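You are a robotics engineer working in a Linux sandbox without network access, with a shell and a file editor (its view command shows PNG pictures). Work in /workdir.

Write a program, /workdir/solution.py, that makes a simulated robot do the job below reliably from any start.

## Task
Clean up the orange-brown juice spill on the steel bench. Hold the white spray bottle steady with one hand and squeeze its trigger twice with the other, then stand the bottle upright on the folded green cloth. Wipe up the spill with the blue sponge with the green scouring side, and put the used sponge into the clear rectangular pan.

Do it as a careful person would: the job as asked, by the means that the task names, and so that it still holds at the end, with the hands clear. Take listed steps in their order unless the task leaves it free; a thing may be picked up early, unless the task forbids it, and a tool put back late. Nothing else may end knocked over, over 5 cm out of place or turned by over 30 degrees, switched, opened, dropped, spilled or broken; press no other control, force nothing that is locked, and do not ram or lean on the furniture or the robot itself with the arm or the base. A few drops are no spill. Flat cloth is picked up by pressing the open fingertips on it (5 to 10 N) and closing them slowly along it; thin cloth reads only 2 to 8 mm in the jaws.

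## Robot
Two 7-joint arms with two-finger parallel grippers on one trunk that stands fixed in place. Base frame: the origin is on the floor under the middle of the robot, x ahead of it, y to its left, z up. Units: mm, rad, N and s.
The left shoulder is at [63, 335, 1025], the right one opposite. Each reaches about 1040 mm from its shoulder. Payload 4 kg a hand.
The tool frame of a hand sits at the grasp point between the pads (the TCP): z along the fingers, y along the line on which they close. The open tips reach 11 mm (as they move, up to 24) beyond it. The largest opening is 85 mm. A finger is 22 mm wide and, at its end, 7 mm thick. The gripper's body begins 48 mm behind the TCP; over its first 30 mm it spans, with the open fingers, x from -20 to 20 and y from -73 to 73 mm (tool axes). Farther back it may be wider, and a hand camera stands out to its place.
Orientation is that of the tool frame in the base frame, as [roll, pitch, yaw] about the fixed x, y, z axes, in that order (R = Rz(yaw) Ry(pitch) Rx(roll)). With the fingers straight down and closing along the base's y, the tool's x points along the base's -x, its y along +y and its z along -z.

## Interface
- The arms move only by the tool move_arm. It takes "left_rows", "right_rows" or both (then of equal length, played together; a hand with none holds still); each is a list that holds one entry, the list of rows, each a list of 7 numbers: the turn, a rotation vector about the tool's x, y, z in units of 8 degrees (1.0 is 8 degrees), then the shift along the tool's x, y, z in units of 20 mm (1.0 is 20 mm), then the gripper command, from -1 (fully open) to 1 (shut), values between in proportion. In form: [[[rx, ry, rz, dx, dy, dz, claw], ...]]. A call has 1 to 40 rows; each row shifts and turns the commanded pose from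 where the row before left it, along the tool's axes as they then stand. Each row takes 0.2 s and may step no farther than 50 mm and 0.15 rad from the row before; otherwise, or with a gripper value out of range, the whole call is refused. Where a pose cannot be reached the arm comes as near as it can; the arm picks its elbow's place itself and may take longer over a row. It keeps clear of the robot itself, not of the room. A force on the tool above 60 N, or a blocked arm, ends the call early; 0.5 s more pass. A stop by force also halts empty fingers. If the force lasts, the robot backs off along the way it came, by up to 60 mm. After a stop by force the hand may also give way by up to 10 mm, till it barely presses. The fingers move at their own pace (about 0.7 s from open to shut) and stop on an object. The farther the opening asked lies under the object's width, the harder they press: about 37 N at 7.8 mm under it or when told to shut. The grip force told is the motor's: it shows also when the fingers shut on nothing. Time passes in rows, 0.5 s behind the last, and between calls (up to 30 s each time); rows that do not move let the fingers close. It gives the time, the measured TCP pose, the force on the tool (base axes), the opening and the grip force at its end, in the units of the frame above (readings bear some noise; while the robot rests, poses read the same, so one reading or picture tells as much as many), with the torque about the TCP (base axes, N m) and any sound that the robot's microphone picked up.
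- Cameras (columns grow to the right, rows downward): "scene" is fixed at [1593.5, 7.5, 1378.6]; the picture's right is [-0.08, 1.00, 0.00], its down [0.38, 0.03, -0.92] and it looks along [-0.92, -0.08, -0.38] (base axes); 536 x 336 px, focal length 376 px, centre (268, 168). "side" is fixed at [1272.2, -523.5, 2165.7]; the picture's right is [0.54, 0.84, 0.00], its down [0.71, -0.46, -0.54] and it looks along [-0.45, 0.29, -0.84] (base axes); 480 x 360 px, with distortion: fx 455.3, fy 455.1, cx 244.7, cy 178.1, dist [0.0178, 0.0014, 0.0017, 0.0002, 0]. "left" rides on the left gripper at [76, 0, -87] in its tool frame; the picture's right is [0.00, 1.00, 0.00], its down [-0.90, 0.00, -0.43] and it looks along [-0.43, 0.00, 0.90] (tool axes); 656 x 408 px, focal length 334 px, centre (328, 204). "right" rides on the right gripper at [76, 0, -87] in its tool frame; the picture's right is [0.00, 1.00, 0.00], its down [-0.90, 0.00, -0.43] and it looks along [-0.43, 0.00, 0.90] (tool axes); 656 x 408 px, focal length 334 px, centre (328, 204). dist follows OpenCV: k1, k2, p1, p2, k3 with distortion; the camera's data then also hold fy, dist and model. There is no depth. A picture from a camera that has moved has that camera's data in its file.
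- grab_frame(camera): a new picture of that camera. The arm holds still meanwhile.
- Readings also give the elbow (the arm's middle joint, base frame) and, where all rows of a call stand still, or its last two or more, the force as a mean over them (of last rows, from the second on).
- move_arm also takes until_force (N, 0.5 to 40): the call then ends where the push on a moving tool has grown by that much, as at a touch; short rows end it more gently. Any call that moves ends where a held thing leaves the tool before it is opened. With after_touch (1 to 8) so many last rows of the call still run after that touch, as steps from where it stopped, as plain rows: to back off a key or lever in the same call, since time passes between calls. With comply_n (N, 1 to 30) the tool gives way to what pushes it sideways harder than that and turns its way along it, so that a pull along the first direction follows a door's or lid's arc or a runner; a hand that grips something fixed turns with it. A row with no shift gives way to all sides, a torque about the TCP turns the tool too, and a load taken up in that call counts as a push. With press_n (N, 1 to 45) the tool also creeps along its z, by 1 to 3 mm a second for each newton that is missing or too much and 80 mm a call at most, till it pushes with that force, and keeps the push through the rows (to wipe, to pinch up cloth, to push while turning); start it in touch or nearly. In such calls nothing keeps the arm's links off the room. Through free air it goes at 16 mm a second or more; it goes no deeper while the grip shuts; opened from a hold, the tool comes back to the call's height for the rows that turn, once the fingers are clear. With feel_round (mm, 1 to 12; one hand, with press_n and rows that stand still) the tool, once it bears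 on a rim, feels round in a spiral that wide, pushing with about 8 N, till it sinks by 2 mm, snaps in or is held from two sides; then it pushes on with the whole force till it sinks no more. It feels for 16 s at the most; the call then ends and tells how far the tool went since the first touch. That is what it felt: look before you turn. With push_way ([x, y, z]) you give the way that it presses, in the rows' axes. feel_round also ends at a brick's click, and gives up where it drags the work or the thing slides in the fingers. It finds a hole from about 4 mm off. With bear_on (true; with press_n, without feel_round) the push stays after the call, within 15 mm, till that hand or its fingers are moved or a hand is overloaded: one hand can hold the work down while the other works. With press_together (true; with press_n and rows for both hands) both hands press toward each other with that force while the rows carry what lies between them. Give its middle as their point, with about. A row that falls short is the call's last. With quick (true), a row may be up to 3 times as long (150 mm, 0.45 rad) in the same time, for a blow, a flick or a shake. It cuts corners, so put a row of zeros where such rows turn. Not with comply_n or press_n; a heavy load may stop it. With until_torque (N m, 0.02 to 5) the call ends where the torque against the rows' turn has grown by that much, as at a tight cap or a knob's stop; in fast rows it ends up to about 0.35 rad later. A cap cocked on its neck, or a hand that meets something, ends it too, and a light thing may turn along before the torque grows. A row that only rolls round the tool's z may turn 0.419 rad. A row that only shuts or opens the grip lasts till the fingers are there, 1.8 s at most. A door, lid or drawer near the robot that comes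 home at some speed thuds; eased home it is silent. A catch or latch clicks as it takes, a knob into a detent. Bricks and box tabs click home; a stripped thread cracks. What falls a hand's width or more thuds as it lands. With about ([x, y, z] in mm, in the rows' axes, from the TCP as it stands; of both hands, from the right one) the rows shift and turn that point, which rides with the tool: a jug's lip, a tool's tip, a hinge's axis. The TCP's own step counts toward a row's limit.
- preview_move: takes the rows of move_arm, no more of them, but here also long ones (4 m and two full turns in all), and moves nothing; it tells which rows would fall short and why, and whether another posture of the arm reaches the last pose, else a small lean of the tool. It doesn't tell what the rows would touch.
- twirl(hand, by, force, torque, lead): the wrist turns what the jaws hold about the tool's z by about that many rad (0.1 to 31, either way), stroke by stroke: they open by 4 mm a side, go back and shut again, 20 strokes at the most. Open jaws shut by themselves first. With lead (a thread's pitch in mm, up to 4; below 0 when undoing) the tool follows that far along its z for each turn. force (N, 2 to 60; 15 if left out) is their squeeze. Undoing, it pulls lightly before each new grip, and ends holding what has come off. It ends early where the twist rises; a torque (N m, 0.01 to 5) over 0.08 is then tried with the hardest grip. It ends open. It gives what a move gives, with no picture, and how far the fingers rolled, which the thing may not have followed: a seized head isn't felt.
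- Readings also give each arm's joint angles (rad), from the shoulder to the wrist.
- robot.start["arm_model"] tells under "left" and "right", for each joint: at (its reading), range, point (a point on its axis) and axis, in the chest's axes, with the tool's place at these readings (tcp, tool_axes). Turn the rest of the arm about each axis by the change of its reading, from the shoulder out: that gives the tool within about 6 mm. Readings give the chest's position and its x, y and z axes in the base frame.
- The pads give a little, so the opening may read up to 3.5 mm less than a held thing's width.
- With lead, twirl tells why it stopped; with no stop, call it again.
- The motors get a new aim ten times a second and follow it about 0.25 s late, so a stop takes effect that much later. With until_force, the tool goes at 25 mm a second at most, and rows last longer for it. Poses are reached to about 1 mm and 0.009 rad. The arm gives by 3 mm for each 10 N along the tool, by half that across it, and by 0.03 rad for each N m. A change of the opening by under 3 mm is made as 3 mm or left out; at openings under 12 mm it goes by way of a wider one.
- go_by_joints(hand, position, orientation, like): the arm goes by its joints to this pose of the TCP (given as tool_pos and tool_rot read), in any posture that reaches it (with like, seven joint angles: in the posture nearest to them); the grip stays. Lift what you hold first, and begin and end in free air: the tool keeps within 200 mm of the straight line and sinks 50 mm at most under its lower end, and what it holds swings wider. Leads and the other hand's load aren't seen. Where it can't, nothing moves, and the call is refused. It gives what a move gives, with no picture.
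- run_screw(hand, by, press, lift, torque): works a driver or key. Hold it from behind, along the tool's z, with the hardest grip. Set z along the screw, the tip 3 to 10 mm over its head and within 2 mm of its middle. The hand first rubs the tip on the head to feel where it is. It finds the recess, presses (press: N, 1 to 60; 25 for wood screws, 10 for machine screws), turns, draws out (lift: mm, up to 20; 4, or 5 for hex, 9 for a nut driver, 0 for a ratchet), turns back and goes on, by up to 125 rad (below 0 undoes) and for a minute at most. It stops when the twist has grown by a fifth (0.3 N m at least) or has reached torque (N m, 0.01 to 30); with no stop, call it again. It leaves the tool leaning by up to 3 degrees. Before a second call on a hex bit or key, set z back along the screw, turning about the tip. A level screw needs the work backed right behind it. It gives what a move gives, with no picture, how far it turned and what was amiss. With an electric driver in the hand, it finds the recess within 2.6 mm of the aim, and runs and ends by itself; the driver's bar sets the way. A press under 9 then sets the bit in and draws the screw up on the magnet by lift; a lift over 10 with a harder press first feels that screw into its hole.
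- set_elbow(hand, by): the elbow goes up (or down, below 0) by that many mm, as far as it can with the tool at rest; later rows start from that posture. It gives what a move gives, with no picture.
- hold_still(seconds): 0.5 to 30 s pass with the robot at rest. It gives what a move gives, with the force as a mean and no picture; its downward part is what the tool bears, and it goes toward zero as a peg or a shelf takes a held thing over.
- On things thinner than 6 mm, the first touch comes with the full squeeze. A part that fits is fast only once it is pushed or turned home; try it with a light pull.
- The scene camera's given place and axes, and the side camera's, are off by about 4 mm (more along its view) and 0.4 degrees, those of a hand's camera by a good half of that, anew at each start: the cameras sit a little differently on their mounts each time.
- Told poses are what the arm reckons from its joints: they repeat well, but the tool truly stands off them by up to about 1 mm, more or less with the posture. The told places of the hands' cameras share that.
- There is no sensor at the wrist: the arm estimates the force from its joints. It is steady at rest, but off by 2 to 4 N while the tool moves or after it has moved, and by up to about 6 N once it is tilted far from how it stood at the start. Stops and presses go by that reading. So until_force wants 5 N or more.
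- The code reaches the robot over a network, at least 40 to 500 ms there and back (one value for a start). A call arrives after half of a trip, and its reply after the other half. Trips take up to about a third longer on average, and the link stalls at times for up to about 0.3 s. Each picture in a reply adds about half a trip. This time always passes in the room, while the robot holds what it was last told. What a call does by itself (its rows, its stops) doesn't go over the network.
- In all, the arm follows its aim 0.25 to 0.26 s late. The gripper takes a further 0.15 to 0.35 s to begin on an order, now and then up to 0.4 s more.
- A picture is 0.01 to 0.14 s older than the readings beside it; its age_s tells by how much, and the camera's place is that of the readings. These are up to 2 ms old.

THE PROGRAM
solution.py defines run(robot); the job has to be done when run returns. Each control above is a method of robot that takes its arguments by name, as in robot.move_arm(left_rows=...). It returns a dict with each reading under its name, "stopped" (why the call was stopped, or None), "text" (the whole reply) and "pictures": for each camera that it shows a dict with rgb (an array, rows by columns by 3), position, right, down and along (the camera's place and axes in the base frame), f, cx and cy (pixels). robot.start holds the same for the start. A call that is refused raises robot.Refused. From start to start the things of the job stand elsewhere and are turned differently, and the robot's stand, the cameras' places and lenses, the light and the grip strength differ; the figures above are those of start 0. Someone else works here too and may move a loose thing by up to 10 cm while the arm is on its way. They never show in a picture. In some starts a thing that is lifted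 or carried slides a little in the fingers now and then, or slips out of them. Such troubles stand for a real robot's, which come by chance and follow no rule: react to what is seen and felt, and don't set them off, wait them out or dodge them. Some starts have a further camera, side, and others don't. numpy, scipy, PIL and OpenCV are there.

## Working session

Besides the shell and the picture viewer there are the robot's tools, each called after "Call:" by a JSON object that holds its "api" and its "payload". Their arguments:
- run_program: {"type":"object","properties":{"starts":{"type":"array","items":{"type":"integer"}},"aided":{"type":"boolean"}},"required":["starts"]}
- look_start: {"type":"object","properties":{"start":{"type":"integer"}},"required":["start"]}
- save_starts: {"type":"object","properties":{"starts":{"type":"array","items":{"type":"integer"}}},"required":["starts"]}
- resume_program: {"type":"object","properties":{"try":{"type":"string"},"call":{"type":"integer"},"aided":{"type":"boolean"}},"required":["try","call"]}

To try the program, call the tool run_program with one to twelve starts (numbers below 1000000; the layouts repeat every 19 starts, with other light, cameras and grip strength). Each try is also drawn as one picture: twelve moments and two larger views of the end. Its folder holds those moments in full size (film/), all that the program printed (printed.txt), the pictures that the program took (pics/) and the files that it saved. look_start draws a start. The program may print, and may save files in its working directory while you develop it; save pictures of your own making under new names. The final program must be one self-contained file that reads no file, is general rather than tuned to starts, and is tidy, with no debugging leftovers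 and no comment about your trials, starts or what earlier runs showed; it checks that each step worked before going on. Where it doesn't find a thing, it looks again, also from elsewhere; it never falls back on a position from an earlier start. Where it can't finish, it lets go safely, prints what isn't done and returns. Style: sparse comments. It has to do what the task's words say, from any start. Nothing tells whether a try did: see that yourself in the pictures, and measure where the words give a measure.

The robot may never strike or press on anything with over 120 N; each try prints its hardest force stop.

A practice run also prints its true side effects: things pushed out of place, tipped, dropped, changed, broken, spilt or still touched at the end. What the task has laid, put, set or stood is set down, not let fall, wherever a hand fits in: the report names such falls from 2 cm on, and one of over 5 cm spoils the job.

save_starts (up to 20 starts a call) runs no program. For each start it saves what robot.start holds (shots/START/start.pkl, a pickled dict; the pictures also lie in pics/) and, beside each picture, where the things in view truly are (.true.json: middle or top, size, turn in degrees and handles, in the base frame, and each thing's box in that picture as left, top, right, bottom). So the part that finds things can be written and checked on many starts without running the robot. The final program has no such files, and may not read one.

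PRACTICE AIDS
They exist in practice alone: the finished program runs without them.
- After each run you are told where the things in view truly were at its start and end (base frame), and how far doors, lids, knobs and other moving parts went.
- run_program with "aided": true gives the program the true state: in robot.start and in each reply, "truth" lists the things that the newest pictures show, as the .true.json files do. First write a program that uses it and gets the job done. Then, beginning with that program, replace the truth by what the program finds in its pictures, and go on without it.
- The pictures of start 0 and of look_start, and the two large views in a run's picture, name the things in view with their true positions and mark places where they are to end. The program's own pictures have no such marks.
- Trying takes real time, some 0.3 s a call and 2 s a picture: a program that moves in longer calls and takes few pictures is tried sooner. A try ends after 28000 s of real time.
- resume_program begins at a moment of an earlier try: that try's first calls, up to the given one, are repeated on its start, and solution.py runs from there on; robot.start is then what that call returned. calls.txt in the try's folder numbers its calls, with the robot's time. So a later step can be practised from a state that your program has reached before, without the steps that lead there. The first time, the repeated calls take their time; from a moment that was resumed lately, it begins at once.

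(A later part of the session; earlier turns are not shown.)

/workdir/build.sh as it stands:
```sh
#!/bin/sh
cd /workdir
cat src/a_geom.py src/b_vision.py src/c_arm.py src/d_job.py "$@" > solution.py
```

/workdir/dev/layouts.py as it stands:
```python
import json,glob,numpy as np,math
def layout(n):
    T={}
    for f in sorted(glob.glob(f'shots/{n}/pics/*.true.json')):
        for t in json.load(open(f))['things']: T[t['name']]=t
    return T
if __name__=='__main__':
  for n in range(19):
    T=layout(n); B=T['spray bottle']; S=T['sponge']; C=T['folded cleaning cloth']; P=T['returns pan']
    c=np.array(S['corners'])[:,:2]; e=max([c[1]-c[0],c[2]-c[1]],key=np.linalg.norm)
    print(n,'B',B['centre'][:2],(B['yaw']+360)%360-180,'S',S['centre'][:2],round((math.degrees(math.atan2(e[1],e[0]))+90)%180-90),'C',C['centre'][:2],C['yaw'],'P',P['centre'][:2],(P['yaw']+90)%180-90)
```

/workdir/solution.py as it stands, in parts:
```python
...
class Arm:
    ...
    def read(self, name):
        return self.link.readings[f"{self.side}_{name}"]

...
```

```bash
cd /workdir && cat src/b_vision.py
```

```text
# ---------------------------------------------------------------- the things

# Each thing's frame lies in the middle of its underside; the bottle's x points along its nozzle.
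SPONGE = (48, 33, 32)           # half length, half width, height
CLOTH = (82, 82, 20)
PAN = (88, 81, 100)
PAN_MOUTH, PAN_FLOOR = (74, 67), (61, 54)
PAN_BANDS = [(100, (79.5, 73, 30), 10, 0.65), (1, (62.5, 55.5, 20), 8, 0.35)]      # level, outline, half width, share
NOZZLE = np.array([58, 0, 261])
COLLAR = np.array([0, 0, 217])
WHITE, GREEN, LABEL, PRINT = 1, 2, 3, 4


def bottle_mesh():
    """The bottle as quadrangles, wound counter-clockwise from outside, and their colours."""
    faces, colours = [], []

    def loft(rings, colour, n=20):
        angles = np.linspace(0, 2 * math.pi, n + 1)
        rows = [np.column_stack([a * np.cos(angles), b * np.sin(angles), np.full(n + 1, z)]) for z, a, b in rings]
        for low, high in zip(rows, rows[1:]):
            for i in range(n):
                faces.append([low[i], low[i + 1], high[i + 1], high[i]])
                colours.append(colour(np.mean(faces[-1], 0)) if callable(colour) else colour)

    def block(outline, half, colour):
        near, far = ([(x, y, z) for x, z in outline] for y in (-half, half))
        faces.extend([near, far[::-1]] + [[near[i], near[i - 1], far[i - 1], far[i]] for i in range(4)])
        colours.extend([colour] * 6)

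    def label(p):
        if abs(p[0]) > 50 or not 12 < p[2] < 88:
            return WHITE
        return LABEL if p[1] > 0 or p[2] > 80 else PRINT

    loft([(z, 54, 29) for z in (0, 12, 80, 88, 106)], label, 16)
    loft([(106, 54, 29), (180, 14, 14), (208, 14, 14)], WHITE, 12)
    loft([(208, 14, 14), (208, 16.3, 16.3), (226, 16.3, 16.3), (226, 10.5, 10.5), (240, 10.5, 10.5)], GREEN, 10)
    block([(11, 240), (45, 250), (44, 270), (11, 269)], 12.5, WHITE)
    block([(-18, 239), (11, 240), (11, 269), (-18, 268)], 12.5, WHITE)
    block([(-39, 228), (-18, 239), (-18, 268), (-33, 262)], 12.5, WHITE)
    block([(45, 253), (58, 253), (58, 269), (45, 269)], 8, GREEN)
    block([(39, 220), (46, 220), (40, 247), (32, 245)], 7, GREEN)
    block([(39, 201), (44, 201), (46, 220), (39, 220)], 7, GREEN)
    return np.array(faces, float), np.array(colours)


BOTTLE_FACES, BOTTLE_COLOURS = bottle_mesh()
BOTTLE_MIDDLES = BOTTLE_FACES.mean(1)
BOTTLE_NORMALS = np.cross(BOTTLE_FACES[:, 2] - BOTTLE_FACES[:, 0], BOTTLE_FACES[:, 3] - BOTTLE_FACES[:, 1])


def hand_balls(opening):
    """Balls (x, y, z, radius) in the tool frame that cover the hand, its camera and the wrist."""
    finger = [(0, opening / 2 + 4, 8, 10), (0, opening / 2 + 7, -12, 13), (0, opening / 2 + 15, -34, 18),
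              (0, opening / 5 + 36, -58, 19), (0, 49, -80, 20), (58, 25, -170, 24)]
    middle = [(0, 0, -75, 30), (76, 0, -87, 24), (48, 0, -100, 16), (0, 0, -105, 42), (0, 0, -135, 42)]
    wrist = [(0, 0, z, 47) for z in (-170, -215, -260, -310)]
    return np.array(finger + [(x, -y, z, r) for x, y, z, r in finger] + middle + wrist, float)


# Edges of an open finger's pad in the tool frame, with y counted from the pad's face.
PAD_EDGES = [((11, 1.3, -24), (11, 1.3, 6)), ((11, 6.5, -24), (11, 6.5, 6)), ((11, 2, -26.5), (11, 6, -26.5)),
             ((11, 2, 7.3), (11, 6, 7.3)), ((-11, 0, -22), (-11, 0, 5)), ((-6, 0, 10.8), (6, 0, 10.8))]


def hand_outline(opening):
    """Points on the outer edges of the fingers and the palm, in the tool frame."""
    half = opening / 2
    edges = [[(11, half + 7, 21), (11, half + 9, -14), (10, half + 32, -28), (10, 68, -78)],
             [(20, half + 8, -24), (20, 38, -75), (28, 28, -92), (38, 0, -92), (38, 0, -140)]]
    points = np.vstack([np.linspace(a, b, 5) for edge in edges for a, b in zip(edge, edge[1:])])
    return np.vstack([points * (x, y, 1) for x in (1, -1) for y in (1, -1)])


def room_in_pan(points):
    """The least gap between the pan's wall or rim and points in its frame."""
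    x, y, z = points.T
    t = np.clip(z / PAN[2], 0, 1)
    half_x, half_y = (low + t * (high - low) for low, high in zip(PAN_FLOOR, PAN_MOUTH))
    inside = -rounded_distance(x, y, half_x, half_y, 24)
    return np.where(z > PAN[2], np.hypot(np.maximum(inside, 0), z - PAN[2]), inside).min()


def placed(T, balls):
    return np.column_stack([apply(T, balls[:, :3]), balls[:, 3]])


BOTTLE_BALLS = np.array([(x, 0, z, 33) for x in (-26, 0, 26) for z in (24, 60, 96)]
                        + [(0, 0, 140, 38), (0, 0, 190, 24), (-15, 0, 245, 28), (32, 0, 238, 36)], float)
SPONGE_BALLS = np.array([(x, y, 16, 22) for x in (-33, 0, 33) for y in (-18, 18)], float)


# ---------------------------------------------------------------- seeing

class View:
    """A hand camera's picture, with maps of how much each pixel looks like a colour.

    The map clear leaves out the black fingers; bench also leaves out what the balls in blinds hide.
    """

    def __init__(self, picture, hands=(), blinds=(), offset=(0, 0, 0)):
        self.axes = np.array([picture["right"], picture["down"], picture["along"]], float)
        self.origin = picture["position"] + offset @ self.axes
        self.f = picture["f"]
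        self.centre = np.array([picture["cx"], picture["cy"]]) - 0.5
        rgb = cv2.GaussianBlur(np.asarray(picture["rgb"], np.float32), (0, 0), 0.7)
        top, low = rgb.max(2), rgb.min(2)
        grey = (top - low < 0.25 * top) & (top > 70) & (top < 248)
        if grey.any():
            cast = np.median(rgb[grey] / rgb[grey].mean(1, keepdims=True), 0)
            rgb = rgb / (1 + (cast - 1) * (1 - ramp(low, 235, 252))[..., None])
        self.rgb = rgb
        r, g, b = rgb.transpose(2, 0, 1)
        top, low = rgb.max(2), rgb.min(2)
        self.green = ramp((g - np.maximum(r, b)) / (g + 15), 0.07, 0.22)
        self.blue = ramp((b - r) / (b + 15), 0.25, 0.42) * (g > r + 0.15 * (b - r))
        self.plain = ramp((top - low) / (top + 15), 0.3, 0.16) * ramp(top, 45, 75)
        self.warmth = (r - b) / (r + 15)
        self.pale = ramp(self.warmth, -0.03, -0.06) * ramp(self.warmth, -0.2, -0.15) * ramp(g, 70, 100) * (g > r)
        hue = (g - b) / np.maximum(r - b, 1)
        self.amber = ramp(hue, 0.22, 0.32) * ramp(hue, 0.8, 0.68) * ramp(r, 50, 70)
        self.juice = self.amber * ramp(self.warmth, 0.13, 0.24) * ramp(self.warmth, 0.62, 0.52)
        self.log_grey = np.log(rgb.mean(2) + 20)
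        fingers = self.cover(hands) & (top < 110) & (self.green + self.blue < 0.3)
        self.clear = np.float32(~ndimage.binary_dilation(fingers, iterations=2))
        self.bench = self.clear * ~self.cover(blinds)

    def project(self, points):
        local = (np.asarray(points, float) - self.origin) @ self.axes.T
        return self.f * local[..., :2] / np.maximum(local[..., 2:], 1) + self.centre

    def cover(self, balls):
        """The mask of pixels that the balls cover."""
        mask = np.zeros(self.green.shape, np.uint8)
        directions = np.array([unit(d) for d in itertools.product((-1, 0, 1), repeat=3) if any(d)])
        for ball in balls:
            points = ball[:3] + 1.1 * ball[3] * directions
            if ((points - self.origin) @ self.axes[2]).min() > 5:
                cv2.fillConvexPoly(mask, cv2.convexHull(self.project(points).astype(np.int32)), 1)
        return mask > 0

    def sample(self, image, points):
        uv = self.project(points).astype(np.float32)
        return cv2.remap(image, uv[..., 0], uv[..., 1], cv2.INTER_LINEAR)


def camera_offset(view, hand, opening):
    """How far a camera sits off its told place, along its own axes, judged by the edges of the open hand's pads."""
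    def sharpness(offsets):
        total = 0
        for (a, b), side in itertools.product(PAD_EDGES, (1, -1)):
            edge = apply(hand, (np.linspace(a, b, 10) + (0, opening / 2, 0)) * (1, side, 1))
            uv = view.project(edge - (offsets @ view.axes)[:, None])
            across = unit(uv[0, -1] - uv[0, 0])[::-1] * (1, -1)
            sides = [cv2.remap(view.log_grey, np.float32(uv + k * across), None, cv2.INTER_LINEAR) for k in (1, -1)]
            total = total + np.sqrt(np.abs(sides[0] - sides[1])).mean(1)
        return total / (2 * len(PAD_EDGES))

    best = np.zeros(3)
    for step, counts in ((0.7, (8, 8, 15)), (0.25, (3, 3, 6))):
        offsets = best + step * np.array(list(itertools.product(*(range(-n, n + 1) for n in counts))))
        best = offsets[sharpness(offsets).argmax()]
    return best if sharpness(best[None]) > 0.45 else np.zeros(3)


class Grid:
    """A level patch of points for drawing pictures to scale."""

    def __init__(self, x_range, y_range, z, step):
        self.step = step
        x, y = np.meshgrid(np.arange(*x_range, step), np.arange(*y_range, step), indexing="ij")
        self.points = np.stack([x, y, np.full(x.shape, z)], -1)

    @classmethod
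    def over(cls, near, z, step, reach=200):
        """The grid that reaches so far round a pose, or round the strip of bench in front of the robot."""
        lows, highs = ((680, -700), (840, 700)) if near is None else (near[:2, 3], near[:2, 3])
        return cls(*((low - reach, high + reach) for low, high in zip(lows, highs)), z, step)

    def covered(self, pose, shape):
        x, y, _ = np.moveaxis(apply(np.linalg.inv(pose), self.points), -1, 0)
        return rounded_distance(x, y, *shape[:2], 6) < 5

    def worth(self, view):
        """How exactly a view places each point: near and steep views do it best."""
        rays = view.origin - self.points
        return 1e6 * (rays[..., 2] / (rays ** 2).sum(-1)) ** 2

    def fuse(self, views, colour, depth=0):
        """The mean of a colour map over the views that show each point, by their worth, and their number.

        With a depth, the colour has to show that far below the point as well.
        """
        seen = np.array([v.sample(v.bench, self.points) for v in views])
        weights = seen * [self.worth(v) for v in views]
        values = [np.min([v.sample(np.float32(getattr(v, colour)), self.points - d * UP) for d in {0, depth}], 0)
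                  for v in views]
        return (weights * values).sum(0) / (weights.sum(0) + 1e-6), seen.sum(0)

    def match(self, maps, kernels, size, angles):
        """The score and pose where the kernels (a function of x and y) fit the maps best."""
        n = size // self.step
        x, y = np.mgrid[-n:n + 1, -n:n + 1] * self.step
        best = (-np.inf, None)
        for angle in angles:
            c, s = math.cos(math.radians(angle)), math.sin(math.radians(angle))
            score = sum(cv2.matchTemplate(np.float32(m), np.float32(k), cv2.TM_CCORR)
                        for m, k in zip(maps, kernels(c * x + s * y, c * y - s * x)))
            i, j = np.unravel_index(score.argmax(), score.shape)
            if score[i, j] > best[0]:
                best = (float(score[i, j]), shift(*self.points[i + n, j + n, :2], BENCH) @ yaw(angle))
        return best


def share_seen(views, pose, shape):
    """How much of the upper edge of a thing some view shows."""
    edge = [(shape[0] * x, shape[1] * y, shape[2]) for x, y in itertools.product(np.linspace(-1, 1, 9), repeat=2)
            if 1 in (abs(x), abs(y))]
    return np.max([v.sample(v.bench, apply(pose, edge)[None]) for v in views], 0).mean()


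def coarse_to_fine(match, near, height, size):
    """Runs match(grid, angles) over the bench or around an earlier pose, then finely; a close call keeps that pose."""
    def fine(pose):
        return match(Grid.over(pose, BENCH + height, 1, size + 12), bearing(pose[:3, 0]) + np.arange(-6, 6.1, 1.5))

    found = fine(match(Grid.over(near, BENCH + height, 3, size + 130), np.arange(0, 180, 6))[1])
    kept = found if near is None else fine(near)
    return kept if kept[0] > 0.85 * found[0] else found


def find_slab(views, shape, level, paint, near):
    """An oblong that paint(grid) fills at a level over the bench: the score (1 at best) and the pose."""
    size = int(math.hypot(*shape[:2])) + 12

    def kernels(x, y):
        d = rounded_distance(x, y, *shape[:2], 6)
        inside = ramp(d, 1, -1) * (1 + 2 * (d > -10))
        around = ramp(d, -1, 1) * (d < 10)
        return [inside / inside.sum() - around / around.sum()]

    def match(grid, angles):
        mean, seen = paint(grid)
        return grid.match([(mean - 0.4) * np.minimum(seen, 1)], kernels, size, angles)

    score, pose = coarse_to_fine(match, near, level, size)
    grid = Grid.over(pose, BENCH + level, 3)
    mean, seen = paint(grid)
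    inside = grid.covered(pose, shape) * np.minimum(seen, 1)
    filled = (mean * inside).sum() / max(inside.sum(), 50)
    return min(score / max(share_seen(views, pose, shape), 0.5), 1.2 * filled), pose


def find_cloth(views, near=None):
    return find_slab(views, CLOTH, CLOTH[2] / 2, lambda grid: grid.fuse(views, "green"), near)


def find_sponge(views, cloth, pan, near=None):
    """The sponge, off the cloth: green on blue, blue on green, or pale all over once the spray has wetted it."""
    def painter(top, flank):
        def paint(grid):
            mean, seen = grid.fuse(views, top, 22 * (top == flank))
            other = np.max([v.sample(np.float32(getattr(v, flank) * v.bench), grid.points) for v in views], 0)
            close = cv2.dilate(cv2.blur(other, (2, 2)), np.ones((200 // grid.step, 200 // grid.step))) > 0.5
            close |= near is not None and top == "green"
            return mean * (close | grid.covered(pan, PAN)) * ~grid.covered(cloth, CLOTH), seen
        return paint

    found = []
    for top, flank, level in [("green", "blue", 29), ("blue", "green", 20)] + [("pale", "pale", 29)] * (near is not None):
        found.append(find_slab(views, SPONGE, level, painter(top, flank), near))
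        if found[-1][0] > 0.6:
            break
    return best_of(found)


def find_pan(views, near=None):
    """The clear pan by the bands of faint edges along its rim and round its floor: the score and the pose."""
    def edge_field(image, soft):
        a, b = np.gradient(image)
        return np.array([a * a - b * b, 2 * a * b]) / (a * a + b * b + soft * soft)

    def kernels(x, y):
        for _, outline, half_width, share in PAN_BANDS:
            d = rounded_distance(x, y, *outline)
            band = ramp(np.abs(d), half_width + 1, half_width - 1)
            flanks = (1 - band) * (np.abs(d) < half_width + 7)
            yield from share * edge_field(d, 1e-3) * (band / band.sum() - 0.7 * flanks / flanks.sum())

    def maps(grid):
        n, (rows, columns) = grid.step, grid.points.shape[:2]
        for level, *_ in PAN_BANDS:
            fine = Grid(*((low, low + n * count) for low, count in zip(grid.points[0, 0], (rows, columns))),
                        BENCH + level, 1)
            field, seen = 0, 0
            worths = np.sqrt([fine.worth(v) for v in views])
            for v, worth in zip(views, worths / worths.max(0)):
                clear, plain = (cv2.erode(v.sample(m, fine.points), np.ones((5, 5))) for m in (v.bench, v.plain))
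                grey = cv2.GaussianBlur(v.sample(v.log_grey, fine.points), (0, 0), 0.8)
                field, seen = field + edge_field(grey, 0.006) * worth * clear * plain, seen + worth * clear
            yield from (cv2.blur(f / np.maximum(seen, 0.5), (n, n))[::n, ::n] for f in field)

    score, pose = coarse_to_fine(lambda grid, angles: grid.match(list(maps(grid)), kernels, 112, angles), near, 0, 112)
    return score * (share_seen(views, pose, PAN) > 0.6), pose


def find_spill(views):
    """The points (x, y) of the orange-brown patch that lies flat and by itself on the bare bench, or None."""
    grid = Grid((520, 960), (-700, 700), BENCH + 1, 2)
    juice, seen = grid.fuse(views, "juice")
    plain, _ = grid.fuse(views, "plain")
    votes = sum(v.sample(np.float32(v.juice) * v.bench, grid.points) > 0.2 for v in views)
    mask = ndimage.binary_fill_holes(ndimage.binary_closing((juice > 0.4) & (seen > 0.9), iterations=2))
    labels, count = ndimage.label(ndimage.binary_opening(mask, iterations=2))
    best = (0.55, None)
    for k in range(1, count + 1):
        patch = labels == k
        area = patch.sum() * grid.step ** 2
        if 1000 < area < 25000 and (votes[patch] > 1).mean() > 0.5:
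            away = ndimage.distance_transform_edt(~patch) * grid.step
            around = (away > 8) & (away < 24)
            alone = plain[around].mean() * (votes[around] == 0).mean()
            score = alone ** 2 * juice[patch].mean() ** 0.5 * min(1, area / 2500)
            if score > best[0]:
                best = (score, grid.points[patch][:, :2])
    return best[1]


def find_traces(views, spill):
    """The points (x, y) on and near the spill that are warmer in colour than the steel; None if it is hidden."""
    grid = Grid.over(shift(*spill.mean(0), 0), BENCH + 1, 1, int(np.ptp(spill, axis=0).max() / 2) + 55)
    wet = np.zeros(grid.points.shape[:2], bool)
    wet[tuple(np.round(spill - grid.points[0, 0, :2]).astype(int).T)] = True
    region = ndimage.distance_transform_edt(~wet) < 45
    votes, seen = 0, 0
    for v in views:
        clear = v.sample(v.bench, grid.points) > 0.99
        warmth = cv2.GaussianBlur(v.sample(v.warmth, grid.points), (0, 0), 1)
        steel = np.median(warmth[clear]) if clear.any() else 0
        votes = votes + clear * (warmth > steel + 0.075) * (warmth < 0.6) * (v.sample(v.amber, grid.points) > 0.3)
        seen = seen + clear
    traces = ndimage.binary_opening(region & (votes > 0) & (2 * votes >= seen), np.ones((2, 2)))
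    return grid.points[traces][:, :2] if (seen[wet] > 0).mean() > 0.6 else None


Crop = namedtuple("Crop", "view low zoom shape gain most")


class BottleFit:
    """Compares drawings of the bottle near a pose with the pictures.

    A crop's gain tells what each pixel earns for each colour, and for an edge below it or beside it.
    """

    def __init__(self, views, near, scale=1.0, reach=40):
        self.crops, self.scale = [], scale
        for v in views:
            depth = (apply(near, [0, 0, 170]) - v.origin) @ v.axes[2]
            if depth < 40:
                continue
            zoom, margin = scale * depth / v.f, reach * v.f / depth
            uv = v.project(apply(near, BOTTLE_MIDDLES))
            low = np.maximum(uv.min(0) - margin, 0)
            high = np.minimum(uv.max(0) + margin, v.clear.shape[::-1])
            if (high - low).min() * zoom < 8:
                continue
            to_crop = np.array([[zoom, 0, -zoom * low[0]], [0, zoom, -zoom * low[1]]])
            size = tuple(int(n) for n in (high - low) * zoom)
            green, plain, grey, clear = (cv2.warpAffine(m, to_crop, size)
                                         for m in (v.green, v.plain, v.log_grey, v.clear))
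            grey = cv2.GaussianBlur(grey, (0, 0), 1)
            slopes = np.abs([np.diff(grey, axis=axis, append=0) for axis in (0, 1)])
            edges = 3.5 * scale * (slopes / (np.hypot(*slopes) + 0.03) - 0.2)
            broad = cv2.morphologyEx(green, cv2.MORPH_OPEN, np.ones((int(38 * scale),) * 2)) * lies(near)
            colours = [0 * green, 0.25 * plain - 0.23 - 0.6 * green, 2 * green - 1 - broad,
                       0.5 * green - 0.1 - 0.4 * broad, 0.02 * plain]
            weight = cv2.erode(clear, np.ones((3, 3))).ravel() * min(1, 400 / depth)
            gain = np.reshape([*colours, *edges], (7, -1)) * weight
            most = np.outer([0, 0.02, 1, 0.22, 0.02, 1.5 * scale, 1.5 * scale], weight)
            self.crops.append(Crop(v, low, zoom, green.shape, gain, most))

    def drawings(self, pose):
        """Each crop with the places in its tables that the bottle's drawing picks."""
        for crop in self.crops:
            rays = BOTTLE_MIDDLES - apply(np.linalg.inv(pose), crop.view.origin)
            facing = np.flatnonzero((rays * BOTTLE_NORMALS).sum(1) < 0)
            order = facing[np.argsort(-(rays[facing] ** 2).sum(1))]
            corners = (crop.view.project(apply(pose, BOTTLE_FACES[order])) - crop.low) * crop.zoom
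            canvas = np.zeros(crop.shape, np.uint8)
            for quad, colour in zip((np.clip(corners, -2000, 2000) * 16).astype(np.int32), BOTTLE_COLOURS[order]):
                cv2.fillConvexPoly(canvas, quad, int(colour), cv2.LINE_8, 4)
            flat, width = canvas.ravel(), crop.shape[1]
            inside = np.flatnonzero(flat)
            yield crop, (flat[inside], inside)
            yield crop, (5, np.flatnonzero(flat[width:] != flat[:-width]))
            yield crop, (6, np.flatnonzero(flat[1:] != flat[:-1]))

    def score(self, pose):
        return sum(crop.gain[drawn].sum() for crop, drawn in self.drawings(pose))

    def scored(self, poses):
        return [(self.score(pose), pose) for pose in poses]

    def quality(self, pose):
        """The score as a share of the most that the views could give."""
        return self.score(pose) / max(sum(crop.most[drawn].sum() for crop, drawn in self.drawings(pose)),
                                      1200 * self.scale ** 2)

    def refine(self, pose, moves, steps):
        best = self.score(pose)
        for step in steps:
            for _ in range(8):
                before = best
                for move, sign in itertools.product(moves or resting_moves(pose), (1, -1)):
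                    trial = move(pose, sign * step)
                    score = self.score(trial) if moves or may_rest(trial) else -np.inf
                    if score > best:
                        best, pose = score, trial
                if best == before:
                    break
        return pose


def lies(bottle):
    return bottle[2, 2] < 0.95


def may_rest(bottle):
    """Whether the bottle stands, or lies about level on the bench or on something flat."""
    low = apply(bottle, BOTTLE_MIDDLES)[:, 2].min() - BENCH
    return not lies(bottle) or (abs(bottle[2, 2]) < 0.25 and -15 < low < 25)


def spun(bottle, angle, axis=UP):
    """The bottle turned about a line through its collar."""
    return turned_about(bottle, apply(bottle, COLLAR), axis * math.radians(angle))


def resting_moves(bottle):
    """The ways in which a fit may move the bottle, as functions of a pose and a step."""
    slides = [lambda T, d: shift(d, 0, 0) @ T, lambda T, d: shift(0, d, 0) @ T]
    if not lies(bottle):
        return slides + [spun]
    return slides + [lambda T, d: spun(T, d / 3), raised, lambda T, d: T @ roll(d / 3), lambda T, d: T @ yaw(d)]


def held_moves(hand):
    x, y, z = hand[:3, :3].T
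    return [lambda T, d: shift(*d * x) @ T, lambda T, d: shift(*d * z) @ T, lambda T, d: spun(T, d / 2, y)]


def refit_bottle(views, pose, moves=None):
    """The quality and pose of the fit that the moves lead to; without any, the bottle keeps its way of resting."""
    fit = BottleFit(views, pose)
    pose = fit.refine(pose, moves, (4, 2, 1, 0.5))
    return fit.quality(pose), pose


def refit_best(views, guesses, moves=None):
    """The quality and pose of the best fit that one of the guesses (score, pose) leads to."""
    found = []
    for _, pose in sorted(guesses, key=lambda g: -g[0])[:10]:
        fit = BottleFit(views, pose, 0.4)
        pose = fit.refine(pose, moves, (12, 6, 3))
        found.append((fit.score(pose), pose))
    return refit_bottle(views, best_of(found)[1], moves) if found else (0, None)


def collar_places(views, level, near):
    """The places at a level over the bench where the views best agree on something small and green."""
    grid = Grid.over(near, BENCH + level, 4, 360)
    seen = sum(v.sample(v.clear, grid.points) for v in views)
    hint = sum(v.sample(cv2.dilate(v.green, np.ones((5, 5))), grid.points) for v in views) / np.sqrt(seen + 0.5)
    hint = ndimage.gaussian_filter(hint, 1.5) - ndimage.gaussian_filter(hint, 9)
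    peaks = (hint == ndimage.maximum_filter(hint, 7)) & (hint > 0.05)
    return grid.points[peaks][np.argsort(-hint[peaks])[:16]]


def find_standing_bottle(views, height, near=None):
    guesses = []
    for x, y, _ in collar_places(views, height + COLLAR[2], near):
        poses = [standing(x, y, heading, height) for heading in range(0, 360, 20)]
        guesses += BottleFit(views, poses[0], 0.4).scored(poses)
    return refit_best(views, guesses)


def find_fallen_bottle(views, near):
    """Tries the bottle on either side and on its nozzle, also rolled a little as if propped up."""
    found = []
    for level, rest in ((28, roll(90)), (28, roll(-90)), (53, pitch(90))):
        guesses = []
        for place in collar_places(views, level, near):
            poses = [shift(*place) @ yaw(heading) @ rest @ yaw(rolled) @ shift(*-COLLAR)
                     for heading in range(0, 360, 10) for rolled in (0, -25, 25)]
            guesses.append(best_of(BottleFit(views, poses[0], 0.4, 260).scored(poses)))
        found.append(refit_best(views, guesses))
    return best_of(found)


def refind_bottle(views, heights, near):
    """Tries an earlier pose, then all places and headings around it, as its collar may be hidden."""
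    kept = refit_bottle(views, near)
    if kept[0] > 0.45 and gap(kept[1], near)[0] < 10:
        return kept
    poses = [shift(x, y, 0) @ spun(near, angle) for x, y in itertools.product(range(-112, 113, 14), repeat=2)
             for angle in range(-60, 61, 30) if math.hypot(x, y) < 115]
    shifted = refit_best(views, BottleFit(views, near, 0.3, 150).scored(poses))
    return best_of([kept, shifted] + [find_standing_bottle(views, height, near) for height in heights])


def find_held_bottle(views, hand, pose):
    """Tries the ways in which the bottle may have slid and pivoted between the fingers."""
    def pivot(T, about):
        return hand @ about @ np.linalg.inv(hand) @ T

    moves = held_moves(hand) + [lambda T, d: pivot(T, roll(d / 2)), lambda T, d: pivot(T, yaw(d / 2))]
    poses = [pivot(pose @ shift(0, 0, -slid), roll(a) @ pitch(b) @ yaw(c)) for slid, a, b, c
             in itertools.product(range(-45, 46, 15), (-12, 0, 12), range(-50, 51, 10), range(-16, 17, 8))]
    return refit_best(views, BottleFit(views, pose, 0.3, 150).scored(poses), moves)
```

```bash
cd /workdir && ./build.sh dev/spy.py && python3 -c "import ast;ast.parse(open('solution.py').read())" && (nohup python3 dev/fake.py r 0 76 > /tmp/fake_r.txt 2>&1 &) ; cat dev/lg.sh
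```

```text
#!/bin/sh
# usage: lg.sh run from to
sed -n "$2,$3p" /workdir/runs/$1/log.txt | grep -v "^  [0-9]* t[0-9.]* go [lr] [^|]*$" | sed 's/ ([0-9.]*s)//; s/    SEE /  S /; s/\. /  /g; s/  */ /g' | cut -c1-150
```

Call:
{"api": "run_program", "payload": {"starts": [4,5,6,10,12], "aided": true}}

```text
start 4: the program ran to its end; ended at 325 s after 148 calls; force stops 0; side effects: none; picture: runs/029_start4/film.png
truly, at the start (base frame, mm): spray bottle middle [628.0, -21.0, 935.0], turned -60.0 degrees; spray bottle trigger middle [609.0, 11.0, 1025.0], turned to -0.0 degrees (shut 0.0, open 20.0); folded cleaning cloth middle [693.0, 552.0, 810.0], turned 119.0 degrees; sponge middle [794.0, 29.0, 816.0]; returns pan middle [702.0, -556.0, 850.0], turned -165.0 degrees
truly, at the end (base frame, mm): spray bottle middle [694.0, 552.0, 955.0], turned 148.0 degrees; spray bottle trigger middle [725.0, 533.0, 1045.0], turned to -0.0 degrees (shut 0.0, open 20.0); folded cleaning cloth middle [693.0, 552.0, 810.0], turned 119.0 degrees; sponge middle [703.0, -557.0, 820.0]; returns pan middle [702.0, -556.0, 850.0], turned -165.0 degrees; tub lid middle [925.0, -350.0, 885.0], turned -90.0 degrees; expired brined feta tub middle [925.0, -350.0, 843.0], turned -90.0 degrees
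truly, parts that move: spray bottle trigger turns from 0 (shut) to 20 (open) degrees: -0 at the start, -0 to 20 on the way, -0 at the end; thermometer button slides from 0 (shut) to 3 (open) mm: -0 at the start, -0 to -0 on the way, -0 at the end; printer switch turns from -22 (shut) to 22 (open) degrees: -22 at the start, -22 to -22 on the way, -22 at the end; sealer switch turns from -22 (shut) to 22 (open) degrees: -22 at the start, -22 to -22 on the way, -22 at the end; print button slides from 0 (shut) to 3 (open) mm: -0 at the start, -0 to -0 on the way, -0 at the end; shopping basket right handle turns from 90 (shut) to -12 (open) degrees: 90 at the start, 90 to 90 on the way, 90 at the end; printer lid turns from 0 (shut) to 80 (open) degrees: -0 at the start, -0 to -0 on the way, -0 at the end; deli scale tare button slides from 0 (shut) to 2 (open) mm: -0 at the start, -0 to -0 on the way, -0 at the end
The job is done.

start 5: the program ran to its end; ended at 320 s after 146 calls; force stops 0; side effects: none; picture: runs/029_start5/film.png
truly, at the start (base frame, mm): spray bottle middle [732.0, 436.0, 935.0], turned -52.0 degrees; spray bottle trigger middle [709.0, 465.0, 1025.0], turned to -0.0 degrees (shut 0.0, open 20.0); folded cleaning cloth middle [687.0, 639.0, 810.0], turned 80.0 degrees; sponge middle [654.0, 169.0, 816.0]; returns pan middle [685.0, -480.0, 850.0], turned 36.0 degrees
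truly, at the end (base frame, mm): spray bottle middle [689.0, 639.0, 955.0], turned 150.0 degrees; spray bottle trigger middle [721.0, 621.0, 1045.0], turned to -0.0 degrees (shut 0.0, open 20.0); folded cleaning cloth middle [687.0, 639.0, 810.0], turned 80.0 degrees; sponge middle [690.0, -481.0, 820.0]; returns pan middle [685.0, -480.0, 850.0], turned 36.0 degrees; tub lid middle [925.0, -300.0, 885.0], turned -90.0 degrees
truly, parts that move: spray bottle trigger turns from 0 (shut) to 20 (open) degrees: -0 at the start, -0 to 20 on the way, -0 at the end; sealer switch turns from -22 (shut) to 22 (open) degrees: -22 at the start, -22 to -22 on the way, -22 at the end; thermometer button slides from 0 (shut) to 3 (open) mm: -0 at the start, -0 to -0 on the way, -0 at the end; printer switch turns from -22 (shut) to 22 (open) degrees: -22 at the start, -22 to -22 on the way, -22 at the end; print button slides from 0 (shut) to 3 (open) mm: -0 at the start, -0 to -0 on the way, -0 at the end; deli scale tare button slides from 0 (shut) to 2 (open) mm: -0 at the start, -0 to -0 on the way, -0 at the end
The job is done.

start 6: the program ran to its end; ended at 313 s after 125 calls; force stops 0; side effects: none; picture: runs/029_start6/film.png
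truly, at the start (base frame, mm): spray bottle middle [656.0, 220.0, 935.0], turned -30.0 degrees; spray bottle trigger middle [624.0, 238.0, 1025.0], turned to -0.0 degrees (shut 0.0, open 20.0); folded cleaning cloth middle [725.0, 437.0, 810.0], turned 101.0 degrees; sponge middle [720.0, -81.0, 816.0]; returns pan middle [743.0, -568.0, 850.0], turned -72.0 degrees
truly, at the end (base frame, mm): spray bottle middle [726.0, 435.0, 955.0], turned 135.0 degrees; spray bottle trigger middle [752.0, 410.0, 1045.0], turned to -0.0 degrees (shut 0.0, open 20.0); folded cleaning cloth middle [725.0, 437.0, 810.0], turned 101.0 degrees; sponge middle [745.0, -568.0, 820.0]; returns pan middle [743.0, -568.0, 850.0], turned -72.0 degrees; tub lid middle [925.0, -400.0, 885.0], turned -90.0 degrees; expired brined feta tub middle [925.0, -400.0, 843.0], turned -90.0 degrees; probe thermometer middle [935.0, -136.0, 809.0], turned -90.0 degrees; thermometer button middle [935.0, -57.0, 819.0], slid to -0.0 (shut 0.0, open 3.0)
truly, parts that move: spray bottle trigger turns from 0 (shut) to 20 (open) degrees: -0 at the start, -0 to 20 on the way, -0 at the end; sealer switch turns from -22 (shut) to 22 (open) degrees: -22 at the start, -22 to -22 on the way, -22 at the end; thermometer button slides from 0 (shut) to 3 (open) mm: -0 at the start, -0 to -0 on the way, -0 at the end; printer switch turns from -22 (shut) to 22 (open) degrees: -22 at the start, -22 to -22 on the way, -22 at the end; print button slides from 0 (shut) to 3 (open) mm: -0 at the start, -0 to -0 on the way, -0 at the end; deli scale tare button slides from 0 (shut) to 2 (open) mm: -0 at the start, -0 to -0 on the way, -0 at the end
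The job is done.

start 10: the program ran to its end; ended at 335 s after 144 calls; force stops 0; side effects: none; picture: runs/029_start10/film.png
truly, at the start (base frame, mm): spray bottle middle [905.0, -2.0, 935.0], turned -113.0 degrees; spray bottle trigger middle [919.0, 32.0, 1025.0], turned to -0.0 degrees (shut 0.0, open 20.0); folded cleaning cloth middle [735.0, 324.0, 810.0], turned -89.0 degrees; sponge middle [709.0, 83.0, 816.0]; returns pan middle [731.0, -378.0, 850.0], turned 118.0 degrees
truly, at the end (base frame, mm): spray bottle middle [737.0, 323.0, 955.0], turned 134.0 degrees; spray bottle trigger middle [763.0, 296.0, 1045.0], turned to -0.0 degrees (shut 0.0, open 20.0); folded cleaning cloth middle [735.0, 324.0, 810.0], turned -89.0 degrees; sponge middle [735.0, -377.0, 820.0]; returns pan middle [731.0, -378.0, 850.0], turned 118.0 degrees
truly, parts that move: spray bottle trigger turns from 0 (shut) to 20 (open) degrees: -0 at the start, -0 to 20 on the way, -0 at the end; thermometer button slides from 0 (shut) to 3 (open) mm: -0 at the start, -0 to -0 on the way, -0 at the end; printer switch turns from -22 (shut) to 22 (open) degrees: -22 at the start, -22 to -22 on the way, -22 at the end; print button slides from 0 (shut) to 3 (open) mm: -0 at the start, -0 to -0 on the way, -0 at the end; printer lid turns from 0 (shut) to 80 (open) degrees: -0 at the start, -0 to -0 on the way, -0 at the end; deli scale tare button slides from 0 (shut) to 2 (open) mm: -0 at the start, -0 to -0 on the way, -0 at the end; sealer switch turns from -22 (shut) to 22 (open) degrees: -22 at the start, -22 to -22 on the way, -22 at the end
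The job is done.

start 12: the program ran to its end; ended at 282 s after 126 calls; force stops 0; side effects: none; picture: runs/029_start12/film.png
truly, at the start (base frame, mm): spray bottle middle [727.0, 185.0, 935.0], turned -64.0 degrees; spray bottle trigger middle [711.0, 218.0, 1025.0], turned to -0.0 degrees (shut 0.0, open 20.0); folded cleaning cloth middle [739.0, 473.0, 810.0], turned -22.0 degrees; sponge middle [755.0, 51.0, 816.0]; returns pan middle [653.0, -509.0, 850.0], turned -107.0 degrees
truly, at the end (base frame, mm): spray bottle middle [741.0, 474.0, 955.0], turned 136.0 degrees; spray bottle trigger middle [768.0, 449.0, 1045.0], turned to -0.0 degrees (shut 0.0, open 20.0); folded cleaning cloth middle [739.0, 473.0, 810.0], turned -22.0 degrees; sponge middle [657.0, -506.0, 820.0]; returns pan middle [653.0, -509.0, 850.0], turned -107.0 degrees
truly, parts that move: spray bottle trigger turns from 0 (shut) to 20 (open) degrees: -0 at the start, -0 to 20 on the way, -0 at the end; thermometer button slides from 0 (shut) to 3 (open) mm: -0 at the start, -0 to -0 on the way, -0 at the end; sealer switch turns from -22 (shut) to 22 (open) degrees: -22 at the start, -22 to -22 on the way, -22 at the end; printer switch turns from -22 (shut) to 22 (open) degrees: -22 at the start, -22 to -22 on the way, -22 at the end; print button slides from 0 (shut) to 3 (open) mm: -0 at the start, -0 to -0 on the way, -0 at the end; deli scale tare button slides from 0 (shut) to 2 (open) mm: -0 at the start, -0 to -0 on the way, -0 at the end
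The job is done.
```

```bash
cd /workdir; cat /tmp/fake_r.txt | cut -c1-260; for s in 4 10; do echo == $s; dev/lg.sh 029_start$s 1 60; done
```

```text
6/44 b(685,248,139) s(720,-81,-49) c(725,437,-37) p(834,-593,-98) cpu11 t185 ['Trouble: the spill or the pan is out of reach.', 'Trouble: the spill or the pan is out of reach.', 'Not done: wiping up the spill; putting the sponge into the pan.', 'Not done: wipi
      s-; t6.4; l takes bottleNECK h49; put bottle [759.7 219.5 798. ] 45; s2.8; l takes bottle h45; put bottle [725.  437.  817.1] -45
15/72 b(710,-45,73) s(617,-230,-161) c(662,345,74) p(759,-346,154) cpu17 t195  {'pan': (-0.17, 155)}
      s-; t2.0; r takes bottle h73; put bottle [768. -26. 798.] 15; s2.8; l takes bottle h15; put bottle [662. 345. 818.] -45; skew0 cant-0 lean20; r takes sponge h19; put sponge [ 759.  -346.   802.3] 20
74 of 76
== 4
offsets [ 0.7 -2.1 -0.2] [-2.8 0.7 4.4]
> survey
 1 t7.1 mo30 l [ 650 280 1200] F[0 0 1] w85.1 g0.1 
 2 t8.9 mo1 l [ 650 280 1200] F[0 0 1] w0.0 g25.2 
 3 t15.5 mo30 r [ 650 -280 1200] F[-2 1 -2] w85.1 g0.0 
 4 t17.3 mo1 r [ 650 -280 1200] F[-2 0 -2] w0.0 g22.1 
 7 t21.1 mo12 l [ 470 380 1200] F[ 0 -3 2] w0.0 g25.1 
 8 t24.2 mo12 r [ 470 -380 1200] F[ 0 1 -2] w0.0 g22.0 
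 S find_standing_bottle bottle v[0, 1, 2, 3] q0.48 at [629.5 -23 800 ] 122 err 1.0 2.5
 S find_cloth cloth v[0, 1, 2, 3] q0.83 at [688 548 800.] 30 err 6.4 1.0
 S find_pan pan v[0, 1, 2, 3] q0.33 at [ 700 -559 800.] 15 err 3.6 0.0
 S find_sponge sponge v[0, 1, 2, 3] q0.78 at [794 28 800.] 99 err 1.0 0.6
 S spill (array([ 741.4, -173.6]), array([78., 90.]))
> plan_spraying
 plan cost None
> plan_turning
 plan cost 6.4
> take left bottle
 13 t40.6 mo1 l [ 469 380 1200] F[ 1 -3 2] w48.3 g0.0 
 S refind_bottle bottle v[4, 5] q0.50 at [630.5 -24 800 ] 122 err 2.4 1.5
 S refit_bottle bottle v[0, 1, 2, 3, 4, 5] q0.48 at [631 -24 800.] 122 err 2.8 2.5
 20 t56.1 mo9 l [544 -78 997] F[ 2 -1 2] w48.3 g0.1 
 S refind_bottle bottle v[6, 7] q0.47 at [631 -23 800.] 118 err 2.4 -1.5
 S refit_bottle bottle v[0, 1, 2, 3, 4, 5, 6, 7] q0.48 at [630.5 -24 800 ] 121 err 2.4 1.5
 23 t59.0 mo7 l [628 -26 990] F[ 0 -1 0] w48.3 g0.1 
 24 t60.9 mo1 l [628 -25 990] F[ 0 -1 0] w30.4 g30.8 
 25 t62.8 mo7 l [ 629 -26 1040] F[ 2 -2 -7] w30.4 g30.7 | bottle [630 -23 985] y-60 t0 lev1495 
> shift_to left
 26 t71.8 mo40 l [ 673 -13 1040] F[ 2 -5 -7] w30.4 g30.9 | bottle [677 -13 985] y-139 t0 lev1398 
 27 t73.7 mo6 l [ 679 -11 1040] F[ 3 -4 -6] w30.4 g30.7 | bottle [683 -12 985] y-151 t0 lev1461 
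> set_down left
 28 t77.4 mo15 l [679 -12 990] F[ 3 -5 -2] w30.4 g30.7 | bottle [683 -13 935] y-152 t0 lev1493 row 15 (left hand): TOUCH
> let_go left
 29 t79.0 mo1 l [679 -12 990] F[ 1 -5 0] w47.7 g0.1 lev1493 
 30 t82.5 mo14 l [ 611 109 1120] F[ 0 -6 1] w47.7 g0.0 
 S refind_bottle bottle v[8, 9] q0.47 at [681 -18.9 800 ] 31 err 5.5 3.1
 S refit_bottle bottle v[8, 9] q0.47 at [681 -18.9 800 ] 31 err 5.5 3.1
> plan_spraying
 plan cost 4.3
 34 t89.7 mo2 r [ 470 -380 1200] F[ 0 2 -2] w0.0 g22.0 
> take left bottle
 35 t91.1 mo1 l [ 470 380 1200] F[ 2 -5 1] w85.1 g0.1 
 !! refused go_by_joints was refused: it found no way there; nothing moved
 S refind_bottle bottle v[10, 11] q0.43 at [679.5 -18.4 800 ] 29 err 5.7 1.1
 S refit_bottle bottle v[8, 9, 10, 11] q0.44 at [680 -17.9 800 ] 29 err 5.0 1.1
 43 t110.3 mo9 l [584 -71 923] F[ 0 -1 1] w85.1 g0.1 
 S refind_bottle bottle v[12, 13] q0.45 at [687.5 -12.9 800 ] 32 err 4.9 4.1
 S refit_bottle bottle v[8, 9, 10, 11, 12, 13] q0.43 at [680.5 -17.4 800 ] 29 err 4.3 1.1
 46 t114.6 mo7 l [670 -23 900] F[ 2 -2 0] w85.1 g0.0 
== 10
offsets [-1.1 -0.4 -0.7] [-0.7 1.4 1.6]
> survey
 1 t7.2 mo30 l [ 650 279 1200] F[ 1 0 -1] w85.1 g0.0 
 2 t9.0 mo1 l [ 650 279 1200] F[ 2 0 -2] w0.0 g30.3 
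 3 t15.9 mo30 r [ 650 -280 1200] F[-2 -2 -2] w85.1 g0.1 
 4 t17.6 mo1 r [ 650 -280 1200] F[-1 -2 -1] w0.0 g30.3 
 7 t22.1 mo12 l [ 470 381 1201] F[1 3 0] w0.0 g30.0 
 8 t25.6 mo12 r [ 470 -381 1201] F[-1 -3 -2] w0.0 g31.2 
 S find_standing_bottle bottle v[0, 1, 2, 3] q0.45 at [901 -6 800.] 67 err 4.3 0.0
 S find_cloth cloth v[0, 1, 2, 3] q0.77 at [734 324 800.] 2 err 1.0 0.5
 S find_pan pan v[0, 1, 2, 3] q0.37 at [ 731 -376 800.] 118 err 2.0 0.5
 S find_sponge sponge v[0, 1, 2, 3] q0.75 at [708 83 800.] 147 err 1.0 0.2
 S spill (array([ 789 , -170.6]), array([74., 88.]))
> plan_spraying
 plan cost None
> plan_turning
 plan cost 9.3
 11 t34.1 mo1 r [ 470 -380 1199] F[-2 -4 -2] w0.0 g30.8 
> take left bottle
 12 t35.6 mo1 l [ 470 381 1200] F[ 0 3 -1] w48.1 g0.0 
 S refind_bottle bottle v[4, 5] q0.56 at [902 -6 800.] 65 err 3.6 -2.0
 S refit_bottle bottle v[0, 1, 2, 3, 4, 5] q0.50 at [901.5 -6 800 ] 66 err 3.9 -1.0
 17 t47.8 mo9 l [808 36 997] F[ 0 2 -2] w48.1 g0.0 
 S refind_bottle bottle v[6, 7] q0.60 at [902 -5.5 800 ] 65 err 3.2 -2.0
 S refit_bottle bottle v[0, 1, 2, 3, 4, 5, 6, 7] q0.53 at [901.5 -5.5 800 ] 66 err 3.6 -1.0
 20 t51.2 mo7 l [899 -4 990] F[1 1 0] w48.1 g0.0 
 21 t53.3 mo1 l [900 -3 990] F[0 3 0] w30.8 g38.8 
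 22 t54.2 mo1 l [900 -4 990] F[0 4 1] w30.8 g38.8 lev1866 
> shift_to left
 23 t60.2 mo26 l [768 -47 991] F[4 2 2] w30.8 g38.8 | bottle [777 -60 937] y-163 t13 lev1742 
> set_down left
 24 t61.8 mo3 l [768 -48 991] F[3 2 2] w30.8 g38.6 lev1746 row 3 (left hand): TOUCH
> let_go left
 25 t63.1 mo1 l [767 -48 991] F[0 3 1] w48.1 g0.1 | bottle [ 796 -106 937] y-163 t8 lev1745 
 26 t66.6 mo14 l [ 732 87 1122] F[0 2 0] w48.1 g0.0 | bottle [790 -89 935] y-163 t1 
 27 t66.6 gr l [ 732 87 1122] F[0 2 0] w48.1 g0.0 | bottle [789 -87 935] y-163 t0 
 28 t66.6 gr r [ 470 -380 1199] F[-2 -4 -1] w0.0 g31.2 | bottle [790 -89 935] y-163 t0 
 S refind_bottle bottle v[8, 9] q0.51 at [784.3 -89.4 800 ] 18 err 4.3 0.7
 S refit_bottle bottle v[8, 9] q0.51 at [784.3 -89.4 800 ] 18 err 4.3 0.7
 29 t73.2 mo12 l [ 471 381 1198] F[0 2 1] w48.1 g0.1 
> plan_spraying
 plan cost None
> plan_turning
 plan cost 1.3
 30 t76.9 mo1 l [ 471 379 1200] F[0 2 1] w48.1 g0.1 
> take right bottle
 31 t78.7 mo1 r [ 470 -380 1199] F[-2 -3 -1] w85.1 g0.0 
 S refind_bottle bottle v[10, 11] q0.45 at [783.3 -90.4 800 ] 16 err 5.6 -1.3
 S refit_bottle bottle v[8, 9, 10, 11] q0.48 at [784.3 -89.4 800 ] 17 err 4.4 -0.3
 36 t90.5 mo10 r [ 683 -120 934] F[-2 -3 -2] w85.1 g0.1 
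 S refind_bottle bottle v[12, 13] q0.47 at [783.3 -90.4 800 ] 17 err 5.6 -0.3
 S refit_bottle bottle v[8, 9, 10, 11, 12, 13] q0.47 at [784.3 -89.4 800 ] 17 err 4.4 -0.3
 39 t93.9 mo7 r [771 -94 895] F[-4 -4 -3] w85.1 g0.1 
 40 t95.9 mo1 r [771 -94 895] F[-4 -4 -2] w56.0 g38.5 
 41 t98.2 mo7 r [771 -94 945] F[ -2 -3 -11] w56.0 g38.5 | bottle [789 -88 985] y-163 t0 lev1400 
> shift_to right
```

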